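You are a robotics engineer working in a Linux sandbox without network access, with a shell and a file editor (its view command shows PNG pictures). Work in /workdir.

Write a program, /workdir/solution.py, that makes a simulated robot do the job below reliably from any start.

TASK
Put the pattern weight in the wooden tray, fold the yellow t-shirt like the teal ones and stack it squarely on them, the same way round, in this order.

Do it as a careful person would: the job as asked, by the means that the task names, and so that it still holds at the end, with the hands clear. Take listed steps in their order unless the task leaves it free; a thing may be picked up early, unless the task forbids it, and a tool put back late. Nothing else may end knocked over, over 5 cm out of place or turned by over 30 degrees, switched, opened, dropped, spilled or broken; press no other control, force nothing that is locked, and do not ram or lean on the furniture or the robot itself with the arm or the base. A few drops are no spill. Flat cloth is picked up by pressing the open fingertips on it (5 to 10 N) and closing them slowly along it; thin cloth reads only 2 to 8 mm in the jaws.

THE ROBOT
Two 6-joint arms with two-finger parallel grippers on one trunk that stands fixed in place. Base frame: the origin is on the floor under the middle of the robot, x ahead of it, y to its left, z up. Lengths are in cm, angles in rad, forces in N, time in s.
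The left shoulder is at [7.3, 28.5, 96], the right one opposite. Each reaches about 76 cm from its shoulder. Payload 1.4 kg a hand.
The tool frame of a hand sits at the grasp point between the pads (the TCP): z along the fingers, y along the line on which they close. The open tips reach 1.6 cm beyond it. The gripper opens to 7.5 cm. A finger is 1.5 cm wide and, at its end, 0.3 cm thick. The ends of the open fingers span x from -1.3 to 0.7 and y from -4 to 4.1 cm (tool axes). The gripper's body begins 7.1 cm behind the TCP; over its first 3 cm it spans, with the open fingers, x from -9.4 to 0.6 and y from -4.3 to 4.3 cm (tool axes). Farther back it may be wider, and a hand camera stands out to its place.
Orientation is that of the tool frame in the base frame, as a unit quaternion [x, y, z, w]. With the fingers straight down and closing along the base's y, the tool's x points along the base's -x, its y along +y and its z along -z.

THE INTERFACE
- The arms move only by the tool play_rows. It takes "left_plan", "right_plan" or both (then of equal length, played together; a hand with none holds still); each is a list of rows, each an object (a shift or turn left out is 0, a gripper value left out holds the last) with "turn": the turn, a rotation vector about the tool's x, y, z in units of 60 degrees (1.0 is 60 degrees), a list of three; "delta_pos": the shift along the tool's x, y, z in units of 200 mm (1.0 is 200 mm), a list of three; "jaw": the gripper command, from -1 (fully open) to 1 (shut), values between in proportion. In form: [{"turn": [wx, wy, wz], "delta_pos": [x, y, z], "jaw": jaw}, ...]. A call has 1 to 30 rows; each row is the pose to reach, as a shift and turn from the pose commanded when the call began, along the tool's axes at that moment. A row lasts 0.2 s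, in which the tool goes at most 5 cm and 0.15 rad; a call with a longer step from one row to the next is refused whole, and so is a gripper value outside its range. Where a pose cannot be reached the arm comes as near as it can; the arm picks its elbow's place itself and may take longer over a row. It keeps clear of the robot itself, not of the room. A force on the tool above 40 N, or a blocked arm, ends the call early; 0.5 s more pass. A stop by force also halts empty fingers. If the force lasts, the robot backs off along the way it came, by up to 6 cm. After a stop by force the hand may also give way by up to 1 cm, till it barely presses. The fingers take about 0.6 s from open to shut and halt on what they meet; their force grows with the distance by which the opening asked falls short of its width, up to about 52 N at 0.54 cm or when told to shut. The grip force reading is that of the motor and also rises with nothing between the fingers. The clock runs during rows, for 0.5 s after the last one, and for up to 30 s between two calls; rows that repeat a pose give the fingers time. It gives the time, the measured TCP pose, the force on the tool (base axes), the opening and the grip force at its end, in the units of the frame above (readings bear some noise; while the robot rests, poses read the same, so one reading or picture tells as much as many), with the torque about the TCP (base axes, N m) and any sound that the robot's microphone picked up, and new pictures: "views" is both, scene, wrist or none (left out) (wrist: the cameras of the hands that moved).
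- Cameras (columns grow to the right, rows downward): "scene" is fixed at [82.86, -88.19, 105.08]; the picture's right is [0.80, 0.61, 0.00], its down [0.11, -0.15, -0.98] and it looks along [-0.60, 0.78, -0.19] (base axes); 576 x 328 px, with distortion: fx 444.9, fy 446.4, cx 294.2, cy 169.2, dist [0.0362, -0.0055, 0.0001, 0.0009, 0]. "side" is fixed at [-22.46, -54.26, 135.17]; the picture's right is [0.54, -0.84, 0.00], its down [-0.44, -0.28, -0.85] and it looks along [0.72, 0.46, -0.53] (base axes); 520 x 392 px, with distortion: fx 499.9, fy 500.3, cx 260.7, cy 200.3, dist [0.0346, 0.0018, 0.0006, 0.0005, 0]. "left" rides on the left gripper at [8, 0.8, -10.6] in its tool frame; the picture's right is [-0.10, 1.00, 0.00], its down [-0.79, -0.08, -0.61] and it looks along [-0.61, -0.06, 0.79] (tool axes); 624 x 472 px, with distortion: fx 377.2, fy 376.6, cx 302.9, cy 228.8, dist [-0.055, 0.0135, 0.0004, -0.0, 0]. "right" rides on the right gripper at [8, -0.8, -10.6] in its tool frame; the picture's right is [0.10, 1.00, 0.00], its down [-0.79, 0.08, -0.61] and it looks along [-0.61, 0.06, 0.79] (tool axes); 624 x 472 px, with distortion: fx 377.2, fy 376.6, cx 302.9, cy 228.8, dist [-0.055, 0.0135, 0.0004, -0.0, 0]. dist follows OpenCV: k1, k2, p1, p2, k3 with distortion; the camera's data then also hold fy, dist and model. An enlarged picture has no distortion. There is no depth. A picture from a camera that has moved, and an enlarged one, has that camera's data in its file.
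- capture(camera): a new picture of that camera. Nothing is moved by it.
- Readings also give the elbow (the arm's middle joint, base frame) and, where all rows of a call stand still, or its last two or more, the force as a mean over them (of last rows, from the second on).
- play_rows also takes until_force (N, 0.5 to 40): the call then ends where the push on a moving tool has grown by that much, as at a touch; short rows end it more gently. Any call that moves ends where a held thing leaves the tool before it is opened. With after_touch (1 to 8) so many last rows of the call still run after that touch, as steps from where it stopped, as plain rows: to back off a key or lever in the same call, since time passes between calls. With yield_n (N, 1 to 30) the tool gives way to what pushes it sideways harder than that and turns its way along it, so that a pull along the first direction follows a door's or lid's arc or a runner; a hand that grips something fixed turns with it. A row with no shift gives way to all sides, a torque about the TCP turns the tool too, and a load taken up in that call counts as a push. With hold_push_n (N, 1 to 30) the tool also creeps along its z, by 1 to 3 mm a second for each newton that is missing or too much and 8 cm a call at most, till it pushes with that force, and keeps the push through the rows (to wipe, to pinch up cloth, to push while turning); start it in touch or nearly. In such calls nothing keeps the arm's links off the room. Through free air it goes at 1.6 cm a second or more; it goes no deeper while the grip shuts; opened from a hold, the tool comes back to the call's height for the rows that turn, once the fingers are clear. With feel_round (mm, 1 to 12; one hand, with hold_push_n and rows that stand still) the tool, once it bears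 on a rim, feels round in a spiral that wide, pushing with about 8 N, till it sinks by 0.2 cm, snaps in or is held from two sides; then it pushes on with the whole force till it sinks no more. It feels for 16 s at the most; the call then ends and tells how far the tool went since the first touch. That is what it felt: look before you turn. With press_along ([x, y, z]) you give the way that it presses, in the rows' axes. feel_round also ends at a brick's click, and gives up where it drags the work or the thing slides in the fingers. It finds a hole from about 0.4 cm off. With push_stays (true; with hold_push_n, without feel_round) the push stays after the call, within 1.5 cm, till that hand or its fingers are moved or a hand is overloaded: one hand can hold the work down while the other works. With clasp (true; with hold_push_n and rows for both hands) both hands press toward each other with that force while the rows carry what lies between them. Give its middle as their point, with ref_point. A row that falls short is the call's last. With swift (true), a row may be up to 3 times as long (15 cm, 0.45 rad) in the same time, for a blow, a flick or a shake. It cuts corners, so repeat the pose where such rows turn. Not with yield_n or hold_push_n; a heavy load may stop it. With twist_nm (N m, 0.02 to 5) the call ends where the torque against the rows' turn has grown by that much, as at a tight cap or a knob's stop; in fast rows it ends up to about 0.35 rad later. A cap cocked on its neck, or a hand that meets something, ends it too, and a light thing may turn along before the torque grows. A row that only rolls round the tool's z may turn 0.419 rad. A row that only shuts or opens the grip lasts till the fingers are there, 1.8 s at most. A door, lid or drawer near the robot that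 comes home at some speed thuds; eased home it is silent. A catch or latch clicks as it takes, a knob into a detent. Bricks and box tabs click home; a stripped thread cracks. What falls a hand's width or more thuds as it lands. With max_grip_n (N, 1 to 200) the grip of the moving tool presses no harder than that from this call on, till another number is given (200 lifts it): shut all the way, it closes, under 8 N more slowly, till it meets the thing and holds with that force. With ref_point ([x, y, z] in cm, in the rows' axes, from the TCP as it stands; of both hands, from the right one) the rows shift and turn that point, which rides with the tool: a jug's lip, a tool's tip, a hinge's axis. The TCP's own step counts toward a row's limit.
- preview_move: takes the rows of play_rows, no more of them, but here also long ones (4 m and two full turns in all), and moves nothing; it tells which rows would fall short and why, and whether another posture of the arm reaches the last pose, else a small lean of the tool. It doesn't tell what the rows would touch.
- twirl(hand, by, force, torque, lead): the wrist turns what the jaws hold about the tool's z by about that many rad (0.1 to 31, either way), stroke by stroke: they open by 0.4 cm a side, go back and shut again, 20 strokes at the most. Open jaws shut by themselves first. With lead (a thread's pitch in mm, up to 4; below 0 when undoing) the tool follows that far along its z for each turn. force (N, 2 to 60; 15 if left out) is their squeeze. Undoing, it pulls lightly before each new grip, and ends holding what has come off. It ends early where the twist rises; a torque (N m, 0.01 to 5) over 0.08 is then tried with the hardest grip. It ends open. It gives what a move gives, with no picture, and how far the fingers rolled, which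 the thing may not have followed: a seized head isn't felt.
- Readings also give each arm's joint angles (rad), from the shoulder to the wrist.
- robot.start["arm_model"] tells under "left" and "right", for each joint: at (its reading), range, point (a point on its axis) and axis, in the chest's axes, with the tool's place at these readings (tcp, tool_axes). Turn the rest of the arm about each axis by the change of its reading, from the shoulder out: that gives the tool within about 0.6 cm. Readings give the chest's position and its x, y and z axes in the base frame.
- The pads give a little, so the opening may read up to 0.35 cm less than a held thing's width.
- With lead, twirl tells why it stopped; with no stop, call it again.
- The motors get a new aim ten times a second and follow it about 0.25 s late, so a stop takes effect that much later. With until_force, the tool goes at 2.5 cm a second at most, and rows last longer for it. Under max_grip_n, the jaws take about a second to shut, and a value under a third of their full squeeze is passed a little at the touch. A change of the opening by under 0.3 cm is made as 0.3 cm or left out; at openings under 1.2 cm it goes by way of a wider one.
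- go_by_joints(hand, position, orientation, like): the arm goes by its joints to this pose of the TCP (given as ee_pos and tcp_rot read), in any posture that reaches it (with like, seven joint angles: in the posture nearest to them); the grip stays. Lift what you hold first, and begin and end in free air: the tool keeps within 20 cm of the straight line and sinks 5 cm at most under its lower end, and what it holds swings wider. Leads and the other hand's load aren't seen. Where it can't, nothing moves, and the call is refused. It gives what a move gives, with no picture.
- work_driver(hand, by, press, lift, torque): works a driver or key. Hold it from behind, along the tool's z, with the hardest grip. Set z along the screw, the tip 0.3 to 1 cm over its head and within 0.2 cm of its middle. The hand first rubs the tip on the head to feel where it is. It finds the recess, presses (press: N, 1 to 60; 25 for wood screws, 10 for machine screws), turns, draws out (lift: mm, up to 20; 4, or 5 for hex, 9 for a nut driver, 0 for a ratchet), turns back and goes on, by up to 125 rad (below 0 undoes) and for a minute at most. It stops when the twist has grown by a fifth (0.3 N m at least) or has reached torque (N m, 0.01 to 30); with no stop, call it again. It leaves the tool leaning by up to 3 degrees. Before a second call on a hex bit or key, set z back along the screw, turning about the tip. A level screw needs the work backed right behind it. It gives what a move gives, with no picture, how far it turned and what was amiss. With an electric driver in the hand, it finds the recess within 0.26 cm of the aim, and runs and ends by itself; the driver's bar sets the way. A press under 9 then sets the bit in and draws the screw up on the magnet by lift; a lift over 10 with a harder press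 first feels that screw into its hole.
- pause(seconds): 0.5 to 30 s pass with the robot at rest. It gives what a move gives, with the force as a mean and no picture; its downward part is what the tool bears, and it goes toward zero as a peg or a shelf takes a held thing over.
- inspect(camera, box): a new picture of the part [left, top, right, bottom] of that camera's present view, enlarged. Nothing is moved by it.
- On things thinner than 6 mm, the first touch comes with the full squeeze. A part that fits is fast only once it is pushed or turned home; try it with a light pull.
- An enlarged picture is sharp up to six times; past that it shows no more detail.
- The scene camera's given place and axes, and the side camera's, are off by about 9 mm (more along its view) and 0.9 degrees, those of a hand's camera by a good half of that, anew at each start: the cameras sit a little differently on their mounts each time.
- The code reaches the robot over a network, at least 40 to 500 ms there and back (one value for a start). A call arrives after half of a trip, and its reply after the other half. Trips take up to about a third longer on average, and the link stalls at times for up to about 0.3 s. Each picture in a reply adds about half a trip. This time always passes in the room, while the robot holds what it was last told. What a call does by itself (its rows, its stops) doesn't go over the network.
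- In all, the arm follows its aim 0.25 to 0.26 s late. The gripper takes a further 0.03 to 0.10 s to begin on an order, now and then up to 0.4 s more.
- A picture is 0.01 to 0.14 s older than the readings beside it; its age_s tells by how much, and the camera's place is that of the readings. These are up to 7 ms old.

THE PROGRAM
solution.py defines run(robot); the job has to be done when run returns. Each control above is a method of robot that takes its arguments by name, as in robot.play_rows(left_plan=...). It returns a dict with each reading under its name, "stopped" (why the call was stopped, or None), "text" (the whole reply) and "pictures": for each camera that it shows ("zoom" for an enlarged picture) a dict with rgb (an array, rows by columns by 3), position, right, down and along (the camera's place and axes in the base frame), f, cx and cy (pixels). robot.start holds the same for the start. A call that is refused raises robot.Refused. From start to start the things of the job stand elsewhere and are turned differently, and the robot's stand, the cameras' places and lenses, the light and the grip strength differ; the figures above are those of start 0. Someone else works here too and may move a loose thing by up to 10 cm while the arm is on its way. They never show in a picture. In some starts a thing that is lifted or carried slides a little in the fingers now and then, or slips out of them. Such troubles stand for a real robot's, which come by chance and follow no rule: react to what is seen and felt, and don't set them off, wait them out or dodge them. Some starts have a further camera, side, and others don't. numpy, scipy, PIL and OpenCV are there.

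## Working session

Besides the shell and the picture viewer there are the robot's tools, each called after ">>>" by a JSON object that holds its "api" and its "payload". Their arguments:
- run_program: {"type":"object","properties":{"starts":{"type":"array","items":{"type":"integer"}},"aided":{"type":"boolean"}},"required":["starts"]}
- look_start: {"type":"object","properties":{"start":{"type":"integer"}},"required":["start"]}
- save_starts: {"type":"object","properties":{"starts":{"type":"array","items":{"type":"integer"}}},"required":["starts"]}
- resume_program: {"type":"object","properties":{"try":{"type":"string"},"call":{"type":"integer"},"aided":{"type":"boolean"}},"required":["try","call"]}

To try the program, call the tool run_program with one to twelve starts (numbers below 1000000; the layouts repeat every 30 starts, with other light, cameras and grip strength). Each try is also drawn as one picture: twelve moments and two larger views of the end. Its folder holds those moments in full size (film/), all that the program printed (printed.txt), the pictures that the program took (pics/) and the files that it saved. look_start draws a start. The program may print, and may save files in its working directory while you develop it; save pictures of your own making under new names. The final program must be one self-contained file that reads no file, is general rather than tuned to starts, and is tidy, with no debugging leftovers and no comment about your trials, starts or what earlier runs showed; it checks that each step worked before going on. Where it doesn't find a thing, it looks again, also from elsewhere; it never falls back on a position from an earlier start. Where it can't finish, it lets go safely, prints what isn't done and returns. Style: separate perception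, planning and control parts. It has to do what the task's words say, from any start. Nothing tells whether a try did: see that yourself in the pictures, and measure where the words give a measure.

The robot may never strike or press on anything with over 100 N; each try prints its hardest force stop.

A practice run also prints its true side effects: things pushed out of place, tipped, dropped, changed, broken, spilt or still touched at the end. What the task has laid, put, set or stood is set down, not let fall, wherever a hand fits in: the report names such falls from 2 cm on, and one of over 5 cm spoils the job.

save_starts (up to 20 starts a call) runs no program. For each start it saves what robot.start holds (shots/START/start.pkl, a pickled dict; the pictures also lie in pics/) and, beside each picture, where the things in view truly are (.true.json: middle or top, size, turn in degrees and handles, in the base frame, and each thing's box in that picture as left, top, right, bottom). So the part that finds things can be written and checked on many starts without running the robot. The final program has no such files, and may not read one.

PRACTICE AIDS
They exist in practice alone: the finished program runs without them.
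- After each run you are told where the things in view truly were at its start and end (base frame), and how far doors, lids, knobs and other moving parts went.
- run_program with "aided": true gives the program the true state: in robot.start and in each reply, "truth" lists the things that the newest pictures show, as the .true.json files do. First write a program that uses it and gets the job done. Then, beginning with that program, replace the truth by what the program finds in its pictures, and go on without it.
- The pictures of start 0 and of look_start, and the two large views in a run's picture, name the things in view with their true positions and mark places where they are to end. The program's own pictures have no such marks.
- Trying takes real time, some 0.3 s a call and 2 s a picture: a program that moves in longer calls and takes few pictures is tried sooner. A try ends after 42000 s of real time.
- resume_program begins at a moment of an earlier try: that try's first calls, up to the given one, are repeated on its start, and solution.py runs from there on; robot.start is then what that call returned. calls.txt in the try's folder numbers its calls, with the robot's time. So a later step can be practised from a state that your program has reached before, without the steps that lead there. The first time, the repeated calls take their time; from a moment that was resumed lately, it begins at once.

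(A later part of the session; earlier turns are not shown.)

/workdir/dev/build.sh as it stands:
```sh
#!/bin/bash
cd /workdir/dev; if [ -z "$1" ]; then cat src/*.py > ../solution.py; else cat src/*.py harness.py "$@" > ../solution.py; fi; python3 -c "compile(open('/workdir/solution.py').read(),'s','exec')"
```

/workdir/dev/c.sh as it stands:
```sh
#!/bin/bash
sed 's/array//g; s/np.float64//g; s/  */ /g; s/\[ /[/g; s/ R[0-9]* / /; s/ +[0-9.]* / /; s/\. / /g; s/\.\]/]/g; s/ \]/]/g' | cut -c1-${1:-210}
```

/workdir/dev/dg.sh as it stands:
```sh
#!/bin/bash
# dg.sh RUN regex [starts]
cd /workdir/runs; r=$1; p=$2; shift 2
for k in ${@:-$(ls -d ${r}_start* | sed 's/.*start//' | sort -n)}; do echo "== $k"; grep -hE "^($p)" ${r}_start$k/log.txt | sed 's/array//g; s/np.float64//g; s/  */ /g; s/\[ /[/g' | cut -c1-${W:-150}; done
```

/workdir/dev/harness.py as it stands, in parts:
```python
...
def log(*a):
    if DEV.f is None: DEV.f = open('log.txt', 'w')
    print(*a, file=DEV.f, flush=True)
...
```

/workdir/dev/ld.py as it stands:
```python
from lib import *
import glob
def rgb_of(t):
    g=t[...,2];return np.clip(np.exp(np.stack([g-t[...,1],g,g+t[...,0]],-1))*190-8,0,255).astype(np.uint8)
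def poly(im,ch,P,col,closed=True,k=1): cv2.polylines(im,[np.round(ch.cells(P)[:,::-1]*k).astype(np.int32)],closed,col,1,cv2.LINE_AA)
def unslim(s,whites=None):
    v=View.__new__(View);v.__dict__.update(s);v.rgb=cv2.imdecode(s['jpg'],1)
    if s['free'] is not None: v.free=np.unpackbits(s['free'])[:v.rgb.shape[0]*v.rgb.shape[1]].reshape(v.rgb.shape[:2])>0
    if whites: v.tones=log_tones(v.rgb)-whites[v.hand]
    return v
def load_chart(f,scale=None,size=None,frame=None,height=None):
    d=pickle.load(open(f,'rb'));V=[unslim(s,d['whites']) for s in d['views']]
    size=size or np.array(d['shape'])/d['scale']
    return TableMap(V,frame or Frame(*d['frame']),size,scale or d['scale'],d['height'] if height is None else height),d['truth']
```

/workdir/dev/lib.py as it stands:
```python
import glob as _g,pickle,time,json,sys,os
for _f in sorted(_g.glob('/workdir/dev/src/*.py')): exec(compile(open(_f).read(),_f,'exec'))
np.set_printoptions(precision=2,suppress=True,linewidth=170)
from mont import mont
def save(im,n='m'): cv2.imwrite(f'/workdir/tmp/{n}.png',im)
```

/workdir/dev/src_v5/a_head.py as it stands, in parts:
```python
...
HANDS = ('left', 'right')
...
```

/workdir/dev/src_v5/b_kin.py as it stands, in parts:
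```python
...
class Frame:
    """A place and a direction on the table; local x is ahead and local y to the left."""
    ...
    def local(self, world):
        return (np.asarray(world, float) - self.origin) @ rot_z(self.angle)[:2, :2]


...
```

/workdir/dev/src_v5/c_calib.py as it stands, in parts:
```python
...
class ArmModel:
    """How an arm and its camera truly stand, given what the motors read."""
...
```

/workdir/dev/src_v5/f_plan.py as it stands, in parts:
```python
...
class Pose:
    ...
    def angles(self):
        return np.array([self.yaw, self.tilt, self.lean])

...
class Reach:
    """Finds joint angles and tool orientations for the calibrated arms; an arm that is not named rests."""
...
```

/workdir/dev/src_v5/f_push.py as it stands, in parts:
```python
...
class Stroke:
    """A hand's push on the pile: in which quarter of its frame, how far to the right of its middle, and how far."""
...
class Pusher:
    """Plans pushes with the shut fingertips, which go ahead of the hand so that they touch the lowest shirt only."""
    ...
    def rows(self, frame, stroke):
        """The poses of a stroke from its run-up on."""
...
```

View /workdir/tmp/m.png

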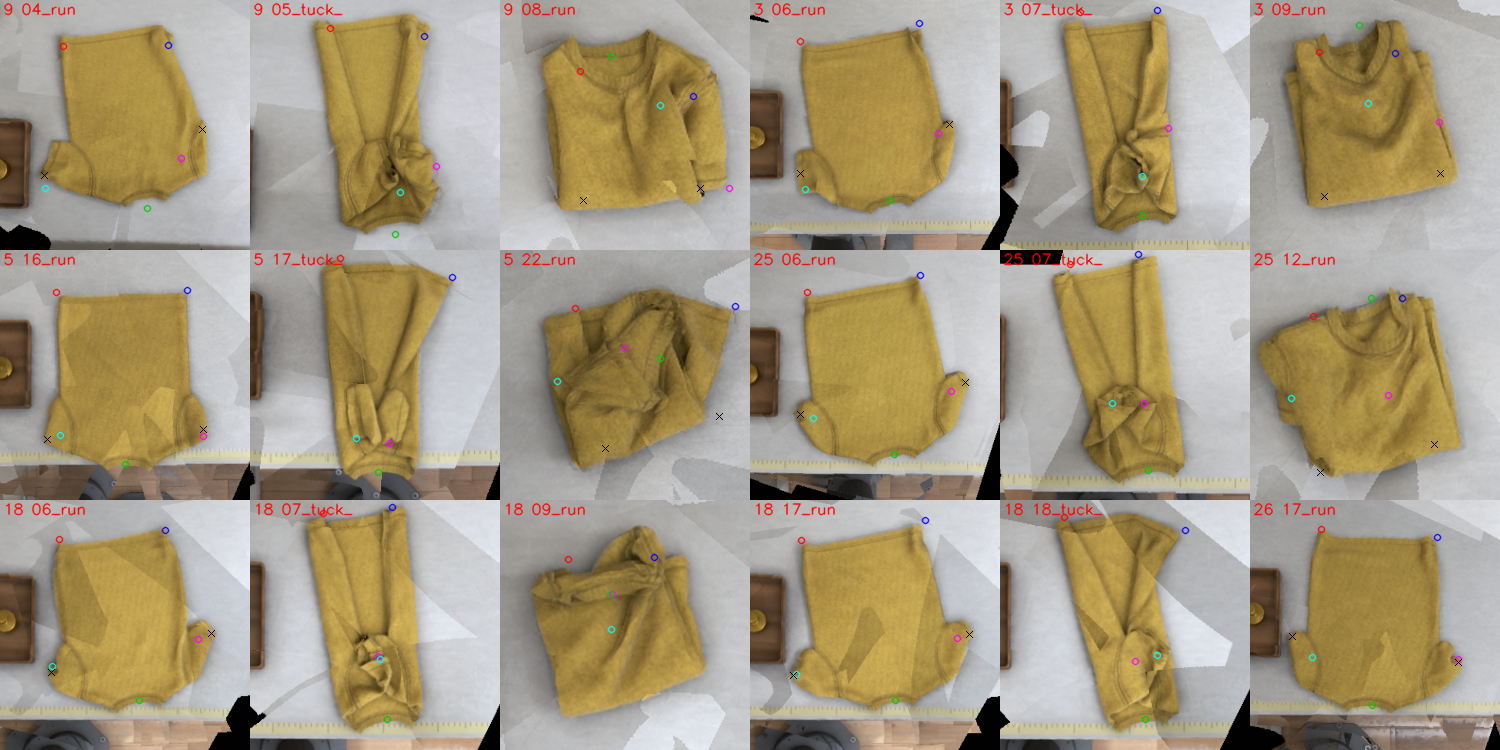

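```bash
cd /workdir/dev; for k in 5 13; do grep -B5 -A0 "^BLOCKED.*force" ../runs/035_start$k/log.txt | grep -v BLOCKED | ./c.sh 110; done; W=100 ./dg.sh 035 "PILE|PLAN|PACKET" 0 | paste - - | cut -c1-150; W=100 ./dg.sh 035 "PILE" 13 | grep -oE "t\(.*" | paste - - -
```

```text
PILE [44.3 -20.5] 9 [19.6 19.5] t(44.4 -20.1 15) 0(45.7 -20.4 6)
PLAN [44.3 -20.5] 9 miss 40.7 [('r', 3, 0.0, 10.0)] 4
412 t1091 push/go/travel |r [42.6 -8.7 10.7] e[0.1 -0.1 -0] F[-6 -6 0] w0.00 
413 t1093 push/glide/follow |r [42.6 -8.3 0.7] e[0.1 0.4 0] F[-6 -5 0] w0.00 
414 t1094 slide/push/follow |r [42.6 -8.9 0.6] e[-1.9 12.9 -0.1] F[-6 -4 0] w0.00 stopped in row 3 (right hand
PLAN [39.3 -10.9] 4 miss 38.0 [('r', 3, 2.6, 8.0)] 4
197 t562 push/rest/travel |l [24.2 29.7 24.6] e[-0.3 -0.1 0.1] F[1 -1 2] w7.50 
198 t565 push/go/travel |r [35.9 1 10.4] e[-0 0.1 -0.3] F[-4 -6 -1] w0.00 
199 t567 push/glide/follow |r [35.7 1.3 0.6] e[-0.3 0.4 -0.1] F[-5 -7 1] w0.00 
200 t568 slide/push/follow |r [35.2 -0.4 0.6] e[0.1 11.7 -0.1] F[-1 -4 0] w0.00 stopped in row 3 (right hand):
== 0	PILE [43.5 -52.3] -26 [18.5 17.5] t(42.9 -53.4 -26) 0(43.2 -53.2 -29)
PLAN [43.5 -52.3] -26 miss 45.7 [('r', 1, 2.6, 10.0)] 4	PILE [45.3 -43.4] 3 [18.9 16.7] t(45.3 -44.3 3) 0(45.9 -43.9 -1)
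PLAN [45.3 -43.4] 3 miss 32.5 [('r', 1, 1.3, 10.0)] 3	PILE [43.1 -34.2] 18 [18.4 16.8] t(43.5 -34.9 19) 0(43.9 -33.9 16)
PLAN [43.1 -34.2] 18 miss 24.1 [('r', 1, -1.3, 8.0)] 3	PILE [42.1 -27. ] 4 [18.4 16.9] t(42.6 -27.6 4) 0(43.1 -27.2 1)
PLAN [42.1 -27. ] 4 miss 14.1 [('r', 1, 2.6, 4.5)] 2	PILE [41.7 -23.1] 19 [18.4 16.9] t(42.2 -23.6 20) 0(42.5 -22.9 16)
PLAN [41.7 -23.1] 19 miss 12.7 [('r', 1, -1.3, 10.0)] 1	PILE [40.3 -14.2] 1 [18.5 16.8] t(40.7 -14.7 1) 0(41.1 -14.5 -3)
PLAN [40.3 -14.2] 1 miss 0.7 [] 0	PILE [40.3 -14.3] 1 [18.7 16.8] t(40.7 -14.7 1) 0(41.1 -14.5 -3)
PACKET 245 [59.8 -11.1] 5 [18. 17.6] PILE [40.3 -14.3] 1 [18.7 16.8] t(40.7 -14.7 1) 0(41.1 -14.5 -3	PLAN [40.3 -14.3] 1 miss 72.1 [('r', 3, 2.6, 10.0
PILE [44.2 -23.7] 34 [19.4 18.3] t(42.8 -24.6 35) 0(43.0 -24.4 31)	PLAN [44.2 -23.7] 34 miss 66.3 [('r', 3, 0.0, 10.0)] 4
PILE [50.1 -32.8] 32 [19.5 18.2] t(48.5 -33.6 33) 0(48.8 -33.4 30)	PLAN [50.1 -32.8] 32 miss 51.1 [('r', 3, -1.3, 8.0)] 3
PILE [53.5 -40.2] 15 [19.6 18.2] t(51.9 -41.1 15) 0(52.5 -40.5 12)	PLAN [53.5 -40.2] 15 miss 35.2 [('r', 3, 0.0, 10.0)] 3
PILE [56.5 -50.1] 15 [19.5 18.3] t(54.3 -50.7 14) 0(54.9 -50.2 11)	PLAN [56.5 -50.1] 15 miss 20.4 [('r', 3, -4.0, 3.0)] 2
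PILE [55.7 -54.4] -3 [19.2 18.4] t(53.9 -54.5 -2) 0(54.4 -54.5 -5)	PLAN [55.7 -54.4] -3 miss 10.3 [('r', 3, -2.6, 6.0)] 1
PILE [54.2 -60.5] -28 [19.4 19.2] t(52.3 -60.8 -27) 0(52.3 -61.0 -30)	
t(48.0 -42.3 24) 0(48.2 -41.2 21)	t(45.2 -33.2 23) 0(45.5 -32.4 20)	t(42.5 -26.2 21) 0(42.7 -25.3 18)
t(41.0 -21.2 10) 0(41.4 -20.5 7)	t(40.7 -20.7 6) 0(41.1 -20.1 3)	t(40.6 -20.1 4) 0(41.1 -19.7 1)
t(40.1 -11.0 4) 0(40.5 -10.6 1)	t(40.1 -11.0 4) 0(40.5 -10.6 1)	t(39.9 -13.6 9) 0(40.7 -11.5 4)
t(43.9 -24.8 32) 0(43.8 -22.9 28)	t(49.1 -34.9 18) 0(49.5 -32.8 14)	t(53.0 -45.5 22) 0(53.3 -43.3 18)
```

```bash
cd /workdir/dev; sed -n '5,200p' src/f_push.py
```

```text
# ======================================================================================

@dataclass
class Stroke:
    """A hand's push on the pile: in which quarter of its frame, how far to the right of its middle, and how far."""
    hand: str
    quarter: int
    offset: float
    distance: float


class Pusher:
    """Plans pushes with the shut fingertips, which go ahead of the hand so that they touch the lowest shirt only."""
    GYRATION, GIVE = 7.2, 0.3
    RUN_UP, TIP_HEIGHT, LEAD, LEAST_LEAD = 3.0, 0.7, 0.55, 0.1
    RADII, ANGLES = np.arange(20, 72, 2.5), np.radians(np.arange(-180, 181, 15))
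    SLANTS = sorted(itertools.product(np.arange(-0.6, 0.7, 0.15), (0.55, 0.4, 0.25, 0.1, 0.7, 0.85)),
                    key=lambda slant: abs(slant[0]) + 4 * abs(slant[1] - 0.55))

    def __init__(self, reach):
        self.reach, self.leads = reach, {}
        for hand in HANDS:
            leads = [[self.best_lead(hand, SHOULDER[hand][:2] + (radius, 0), angle) for angle in self.ANGLES] for radius in self.RADII]
            self.leads[hand] = interpolate.RegularGridInterpolator((self.RADII, self.ANGLES), leads, bounds_error=False, fill_value=-1.0)

    def pose(self, hand, place, direction, side, tilt=0.0, lead=LEAD):
        """The pose that pushes at this place with the back of one finger or the other."""
        yaw = outward(hand, place) + wrap(direction + side * math.pi / 2 - outward(hand, place))
        return Pose(at_height(place - 0.3 * heading(direction), self.TIP_HEIGHT), yaw, tilt, side * lead)

    def best_lead(self, hand, place, direction):
        for (tilt, lead), side in itertools.product(self.SLANTS, (1, -1)):
            if joint_margins(self.reach.joints(hand, self.pose(hand, place, direction, side, tilt, lead))).min() > Reach.JOINT_MARGIN:
                return min(lead, self.LEAD)
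        return -1.0

    def lead(self, hand, places, directions):
        away = places - SHOULDER[hand][:2]
        return self.leads[hand](np.stack([np.linalg.norm(away, axis=-1), wrap(directions - np.arctan2(away[..., 1], away[..., 0]))], -1))

    def advance(self, states, quarter, offset, distance):
        """The pile's x, y and angle after a push, where it is touched then, and the push's direction."""
        turn = offset * np.maximum(distance, 0) / self.GYRATION ** 2
        direction = states[..., 2] + quarter * math.pi / 2
        middle = states[..., :2] + (distance * np.sinc(turn / 2 / math.pi))[..., None] * headings(direction + turn / 2)
        direction = direction + turn
        touch = middle - (PILE_SIZE[quarter % 2] / 2)[..., None] * headings(direction) - offset[..., None] * headings(direction + math.pi / 2)
        return np.concatenate([middle, (states[..., 2] + turn)[..., None]], -1), touch, direction

    def plan(self, start, miss, crowding):
        """Strokes that bring the pile to where its miss is small.

        Both functions take rows of the pile's x, y and angle; crowding also takes where it is touched.
        """
        options = np.array(list(itertools.product(range(4), (0, -1.3, 1.3, -2.6, 2.6, -4, 4), (1.5, 3, 4.5, 6, 8, 10))))
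        options = options[(options[:, 0] != 2) | (np.abs(options[:, 1]) < 2)]
        quarter, offset, distance = options[:, 0].astype(int), options[:, 1], options[:, 2]
        states, costs, plans = state_of(start)[None], np.zeros(1), [[]]
        best, visited = (8 * miss(states)[0], []), []
        for _ in range(11):
            cost, awkward = costs[:, None] + 5.0 + distance * (0.4 + 0.05 * np.abs(offset)), 0.0
            for share in (-self.RUN_UP / distance, 0.5, 1.0):
                after, touch, direction = self.advance(states[:, None], quarter, offset, share * distance)
                leads = np.array([self.lead(hand, touch, direction) for hand in HANDS])
                awkward = awkward + (self.LEAD - leads) * (2 + distance) + 100 * (leads < self.LEAST_LEAD)
                cost = cost + 10 * crowding(after, touch)
            awkward = awkward + 0.01 * np.array([reach_distance(hand, touch) for hand in HANDS])
            cost, hands = cost + awkward.min(0), awkward.argmin(0).ravel()
            outlook = (cost + miss(after)).ravel()
            if outlook.min() > best[0]:
                break
            order = np.argsort(outlook)
            cells = np.round(after.reshape(-1, 3)[order] / (2.5, 2.5, 0.15)) @ (1e6, 1e3, 1)
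            firsts = np.sort(np.unique(cells, return_index=True)[1])
            firsts = firsts[~np.isin(cells[firsts], visited)][:400]
            visited, order = np.append(visited, cells[firsts]), order[firsts]
            order = np.append(order, np.argmin(cost + 8 * miss(after)))
            states, costs = after.reshape(-1, 3)[order], cost.ravel()[order]
            plans = [plans[before] + [Stroke(HANDS[hand], quarter[k], offset[k], distance[k])]
                     for before, k, hand in zip(*np.divmod(order, len(options)), hands[order])]
            best = min(best, (costs[-1] + 8 * miss(states[-1]), plans[-1]), key=lambda option: option[0])
        return best[1]

    def outcome(self, frame, stroke):
        state = self.advance(state_of(frame), *(np.array(value) for value in (stroke.quarter, stroke.offset, stroke.distance)))[0]
        return Frame(state[:2], state[2])

    def rows(self, frame, stroke):
        """The poses of a stroke from its run-up on."""
        hand, way = stroke.hand, stroke.distance + self.GIVE
        distances = np.linspace(-self.RUN_UP, way, math.ceil((way + self.RUN_UP) / 1.2) + 1)
        same = np.ones(len(distances), int)
        _, places, directions = self.advance(state_of(frame), stroke.quarter * same, stroke.offset * same, distances)
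        options = []
        for side in (1, -1):
            track = []
            for place, direction in zip(places, directions):
                poses = self.reach.settle({hand: self.pose(hand, place, direction, side)}, np.array([3.0, 0.7, 2.0]), track[-1] if track else None)
                if poses is None or side * poses[hand].lean < 0:
                    break
                track.append(poses)
            turned = [abs(wrap(poses[hand].yaw - outward(hand, places[0]))) for poses in track]
            options.append((max(turned, default=0) - len(track), side, track))
        track = min(options)[2]
        if len(track) < 4:
            raise Blocked('the pile cannot be pushed from that side')
        return track


def state_of(frame):
    return np.array([*frame.origin, frame.angle])


def on_pile(states, along, across):
    """Where a point of the pile lies, for rows of its x, y and angle."""
    return states[..., :2] + along * headings(states[..., 2]) + across * headings(states[..., 2] + math.pi / 2)


def miss_of(goal, tolerance, turn_tolerance):
    """A function that tells, for rows of the pile's x, y and angle, by how much they are off this goal."""
    def miss(states):
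        beyond = np.maximum(np.abs(goal.local(states[..., :2])) - tolerance, 0).sum(-1)
        return beyond + 15 * np.maximum(np.abs(wrap(states[..., 2] - goal.angle)) - turn_tolerance, 0)

    return miss


def crowding_of(table, home, obstacles):
    """A function that tells how much the pile and the fingers that touch it lack room."""
    farthest_right = table.local(home.origin)[1] - 8

    def crowding(states, touch):
        on_table = table.local(states[..., :2])
        found = [7 - on_table[..., 0], farthest_right - on_table[..., 1], 26 - touch[..., 0]]
        for box in obstacles:
            rim = [box.distance(on_pile(states, *(corner * PILE_SIZE / 2))) for corner in np.array(list(itertools.product((-1, 0, 1), repeat=2)))]
            found += [3 - box.distance(touch), 1.2 - np.min(rim, axis=0)]
        return np.maximum(found, 0).sum(0)

    return crowding
```

```bash
cd /workdir/dev; cat > t25.py <<'E'
from ld import *
import re
R=Reach({h:ArmModel(h) for h in HANDS});P=Pusher(R)
for k in (0,3,5,9,12,13):
    L=open(f'../runs/035_start{k}/log.txt').read();L=L[L.index('\nSTACK'):].split('\n');s=''
    for i,l in enumerate(L):
        m=re.match(r"PLAN \[\s*(\S+)\s+(\S+)\s*\] (\S+) miss \S+ \[\('(.)', (\d), (\S+), (\S+)\)",l)
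        if m:
            h={'l':'left','r':'right'}[m[4]];rows=P.rows(Frame(np.array([float(m[1]),float(m[2])]),math.radians(float(m[3]))),Stroke(h,int(m[5]),float(m[6]),float(m[7])))
            nx=next(x for x in L[i:] if x.startswith('PILE'));t=[float(v) for v in re.findall(r'-?[\d.]+',nx[nx.index('t('):])]
            s+=' %s%s(%.1f %.1f %d)'%(m[4],np.degrees(rows[2][h].angles()).round().astype(int),*Frame(np.array(t[4:6]),math.radians(t[6])).local(np.array(t[:2])),t[2]-t[6])
        if l.startswith('BLOCKED'): s+='!!'
    print(k,re.sub(r'\s+',' ',s))
E
python3 t25.py; ls ../runs/035_start13/film | head -20 | tr '\n' ' '; grep -n "^20[0-9]" ../runs/035_start13/calls.txt | cut -c1-300 | head -3
```

```text
0  r[ 1 4 31](-0.3 -0.1 4) r[34 0 32](-0.4 -0.0 3) r[32 0 32](-0.7 -0.5 3) r[15 0 32](-0.7 -0.4 3) r[15 0 32](-0.5 -0.0 3) r[-3 12 31](-0.1 0.2 3)
3  r[14 2 31](-0.5 -0.1 4) r[-2 0 32](-0.5 -0.1 4) r[ 0 0 32](-0.5 -0.1 4) r[ 1 0 32](-0.0 0.1 4)
5  r[13 8 32](-1.3 0.4 9) r[ 9 0 32](-1.2 -1.2 8)!! r[ 6 0 32](-1.2 -1.3 8) r[ 7 0 32](-1.1 -1.0 7) r[24 0 32](-1.0 -1.1 7)
9  r[ 5 4 31](-0.4 -0.6 4) r[ 6 0 32](-0.5 -0.7 3) r[ 6 0 32](-0.4 -0.7 4) r[ 7 0 32](-0.5 -0.7 3) r[ 7 0 32](-0.3 -0.5 3)
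12  r[ 5 8 31](-0.3 0.0 0) r[ 2 0 32](0.1 0.4 0) r[32 0 32](0.0 0.4 0) r[30 0 32](-0.2 0.2 0) r[-63 0 -32](0.1 0.4 1)
13  r[ 4 7 31](-0.9 -2.0 5)!! r[11 0 32](-0.8 -1.7 4) r[34 0 32](-0.9 -1.9 4) r[20 0 32](-1.0 -2.0 4)
00_0s.png 01_26s.png 02_58s.png 03_96s.png 04_125s.png 05_161s.png 06_205s.png 07_254s.png 08_316s.png 09_448s.png 10_558s.png 11_657s.png 200:200 567.9 s play_rows
201:201 569.9 s play_rows
202:202 571.6 s play_rows
```

```bash
cd /workdir/dev; grep -B22 "^BLOCKED a hand" ../runs/035_start26/log.txt | grep -E "PINCH|PROFILE|pinch/follow" | ./c.sh 150; grep -h "^weight" ../runs/035_start26/log.txt | grep -o "table.*"; grep -c . /dev/null; for k in 0 3 5 9 12 13 18 25; do echo $k $(grep -A1 "^PROFILE" ../runs/035_start$k/log.txt | ./c.sh 200| sed 's/PROFILE//; s/ 6:.* 18:/ 18:/; s/PINCH//' | tr -d "(){}',"); done
```

```text
PROFILE -0.8 37.5 2:8.2/8.1 6:8.3/8.0 12:8.5/8.0 18:8.1/8.2 22:8.1/8.1 26:7.8/7.8 30:7.6/7.9 33:7.2/7.8 35:6.9/7.6
PINCH {'l': (([32.4, 3.6]), ([-88, 29, 0])), 'r': (([31.8, -9.7]), ([92, 17, 0]))}
193 t489 pinch/pinch/follow |l [32.1 3.7 -0.2] e[-0.3 0.1 0.8] F[-1 3 12] w3.04 |r [31.9 -9.9 -0] e[0.2 -0.2 1] F[-1 -2 12] w2.99 g3 
194 t491 pinch/pinch/follow |l [31.8 3.7 -0.2] e[-0.6 0.1 0.8] F[0 1 9] w0.00 |r [32.7 -9.5 -0.1] e[0.9 0.2 0.9] F[-1 -1 10] w0.32 g3 
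197 t496 pinch/pinch/follow |l [32.9 3.2 -0.1] e[-0.1 -0.4 0.9] F[-3 1 9] w2.99 
198 t498 pinch/pinch/follow |l [33.4 2.9 -0.1] e[0.4 -0.7 0.9] F[-1 0 4] w0.00 
201 t503 pinch/pinch/follow |l [33.3 3.6 -0.2] e[-0.3 -0 0.8] F[0 2 12] w3.01 
202 t504 pinch/pinch/follow |l [33 3.6 -0.2] e[-0.5 -0 0.8] F[-3 3 8] w0.02 
205 t510 pinch/pinch/follow |l [34.2 3 -0.1] e[0 -0.7 0.9] F[-2 0 9] w2.99 
206 t511 pinch/pinch/follow |l [34.8 2.8 -0] e[0.6 -0.8 1] F[0 -1 4] w0.00 
209 t516 pinch/pinch/follow |l [34.7 3 -0.1] e[-0.1 -0.6 0.9] F[-2 1 8] w2.99 
210 t518 pinch/pinch/follow |l [35.3 2.8 0] e[0.5 -0.8 1] F[1 0 3] w0.00 
table Frame(origin=array([28.2,  0.2]), angle=np.float64(0.008726646259971648))
0
0 -0.7 37.4 2:7.9/8.9 18:8.1/7.9 22:7.8/7.8 26:7.7/7.8 30:7.7/7.5 33:7.5/7.3 35:7.4/7.0 l: [32.3 -8.5] [-82 22 0] r: [33.8 -21.6] [98 21 0]
3 -1.5 36.5 2:7.1/7.8 18:7.3/8.0 22:7.2/7.6 26:7.3/7.2 30:7.5/7.0 33:7.6/6.8 35:7.3/6.6 l: [29.2 -4.3] [-80 22 0] r: [31.7 -17.3] [100 22 0]
5 -0.7 37.5 2:7.5/8.7 18:7.9/7.6 22:7.3/7.5 26:7.4/7.1 30:7.5/6.9 33:7.5/6.6 35:7.4/5.9 l: [33.4 2.1] [-89 17 0] r: [36.7 -11] [91 23 0] -- -0.3 38.2 2:8.3/9.9 18:8.2/7.5 22:7.6/7.4 26:7.2/7.3 30:7.1/7.2 33:6.7/7.2 35:6.5/7.2 l: [38 2.2] [-89 20 0] r: [34.5 -11] [91 20 0]
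9 -0.8 36.9 2:6.9/7.3 18:8.8/7.0 22:8.2/6.8 26:8.4/8.5 30:8.6/8.7 33:8.8/7.5 35:8.7/6.1 l: [30.4 -6.7] [-81 20 0] r: [33.9 -19.5] [99 21 0]
12 -0.9 36.9 2:7.9/7.5 18:8.0/7.7 22:8.0/7.8 26:7.7/7.9 30:7.2/7.9 33:6.8/7.6 35:6.4/7.4 l: [30.1 -3.8] [-82 23 0] r: [30.5 -17] [98 23 0]
13 -1.1 36.8 2:7.4/7.5 18:8.5/8.2 22:8.1/8.1 26:7.8/7.8 30:7.6/7.7 33:7.5/7.8 35:7.1/7.9 l: [32.7 -2.9] [-88 21 0] r: [32.4 -16.1] [92 21 0]
18 -1.1 37.6 2:7.5/7.4 18:8.0/8.5 22:7.7/8.2 26:7.7/7.4 30:8.0/7.2 33:7.6/6.9 35:6.8/6.6 l: [32.2 -8.2] [-79 20 0] r: [35.1 -21.1] [101 20 0] -- -0.5 37.5 2:8.0/5.8 18:7.5/6.7 22:7.1/6.9 26:6.8/7.0 30:6.8/6.6 33:6.5/6.6 35:6.2/6.6 l: [35.1 -9.6] [-78 20 0] r: [35.4 -23] [102 20 0]
25 -0.6 37.5 2:8.9/7.6 18:7.6/8.5 22:7.0/8.6 26:6.9/8.7 30:8.7/8.6 33:7.2/8.4 35:5.8/8.3 l: [28.6 -0.2] [-78 22 0] r: [28.2 -13.8] [102 22 0]
```

```bash
cd /workdir/dev; cat > ed.py <<'E'
def sub(f,a,b,n=1):
    f=f if '/' in f or f in('harness.py','y2.py') else 'src/'+f
    s=open(f).read(); assert a in s,(f,a); open(f,'w').write(s.replace(a,b,n))
def cut(f,a,b,new):
    f=f if '/' in f or f in('harness.py','y2.py') else 'src/'+f
    s=open(f).read(); i=s.index(a); j=s.index(b,i+1) if b else len(s); open(f,'w').write(s[:i]+new+s[j:])
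E
sed -n '/^def joint_path/,/^class Viewpoints/p' src/f_plan.py | tail -9; grep -n -A4 "^SURVEY" src/f_plan.py | cut -c1-170; sed -n '/^def find_table/,/^def find_weight/p' src/d_map.py; sed -n '/^def mirrored/,/^$/p' src/f_plan.py
```

```text
    return paths


def least_gap(starts, paths):
    steps = len(next(iter(paths.values())))
    return min(arm_gap({**starts, **{hand: path[i] for hand, path in paths.items()}}) for i in range(steps))


class Viewpoints:
22:SURVEY = (((20, 20, 90, 65, 0, 0), (-20, 20, 90, 65, 0, 0)),
23-          ((60, 20, 100, 80, 60, 35), (-40, 20, 70, 80, 0, 105)),
24-          ((70, 0, 85, 80, 40, 105), (-30, 0, 95, 80, 45, 80)),
25-          ((35, 35, 70, 75, -10, -50), (-40, 0, 85, 80, -20, -105)),
26-          ((35, 20, 60, 80, -40, -105), (-35, 0, 100, 80, -50, -70)),
def find_table(chart, anchor):
    """The table's top as a frame on its front edge that points away from the robot."""
    bare = opened(is_bare(chart.tones), 2 * chart.scale)
    top = max(blobs(bare)[:3], key=lambda blob: chart.sample(chart.depth(blob), anchor[None])[0])
    floor = grown(opened(is_wood(chart.tones) & ~top, 1.5 * chart.scale), 2 * chart.scale)
    edge = chart.outline(top)
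    edge = edge[(chart.sample(floor, edge) > 0.5) & (np.linalg.norm(edge, axis=1) < 75)]
    angles = np.radians(np.arange(-70, 70, 0.5))
    votes = [np.histogram(edge @ heading(angle), bins=np.arange(-20, 60, 0.5))[0] for angle in angles]
    i, j = np.unravel_index(ndimage.gaussian_filter(np.array(votes, float), 1).argmax(), np.shape(votes))
    return Frame(heading(angles[i]) * (-19.75 + 0.5 * j), angles[i])


TRAY_SIZE = np.array([19.0, 12.0])


def find_tray(chart, table):
    """The dark reddish rectangle of the tray's size with bare table around it, or None."""
    wood = is_wood(chart.tones) & (chart.tones[..., 2] < -0.4) & (table.local(chart.places)[..., 0] > 1)
    found = []
    for blob in blobs(opened(wood, 0.8 * chart.scale)):
        around = grown(blob, 3 * chart.scale) & ~grown(blob, chart.scale)
        if 100 < chart.area(blob) < 320 and is_bare(chart.tones)[around].mean() > 0.4:
            hull = cv2.convexHull(np.argwhere(blob)[:, ::-1].astype(np.int32))
            box = fit_box(chart.outline(cv2.fillConvexPoly(np.zeros(chart.shape, np.uint8), hull, 1)))
            red, yellow, _ = np.median(chart.tones[blob], axis=0)
            if 8 < box.size[1] < 15 and 11 < box.size[0] < 22:
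                found.append((0.01 * np.abs(box.size - TRAY_SIZE).sum() + yellow - 2 * red, box))
    return min(found, key=lambda option: option[0])[1] if found else None


WEIGHT_RADIUS = 2.4


def find_weight(chart):
def mirrored(hand, degrees):
    """Joint angles from a posture given for both arms alike, with the azimuth counted inward."""
    side = SIDE[hand]
    return np.radians(degrees) * (-side, 1, 1, 1, side, side)
```

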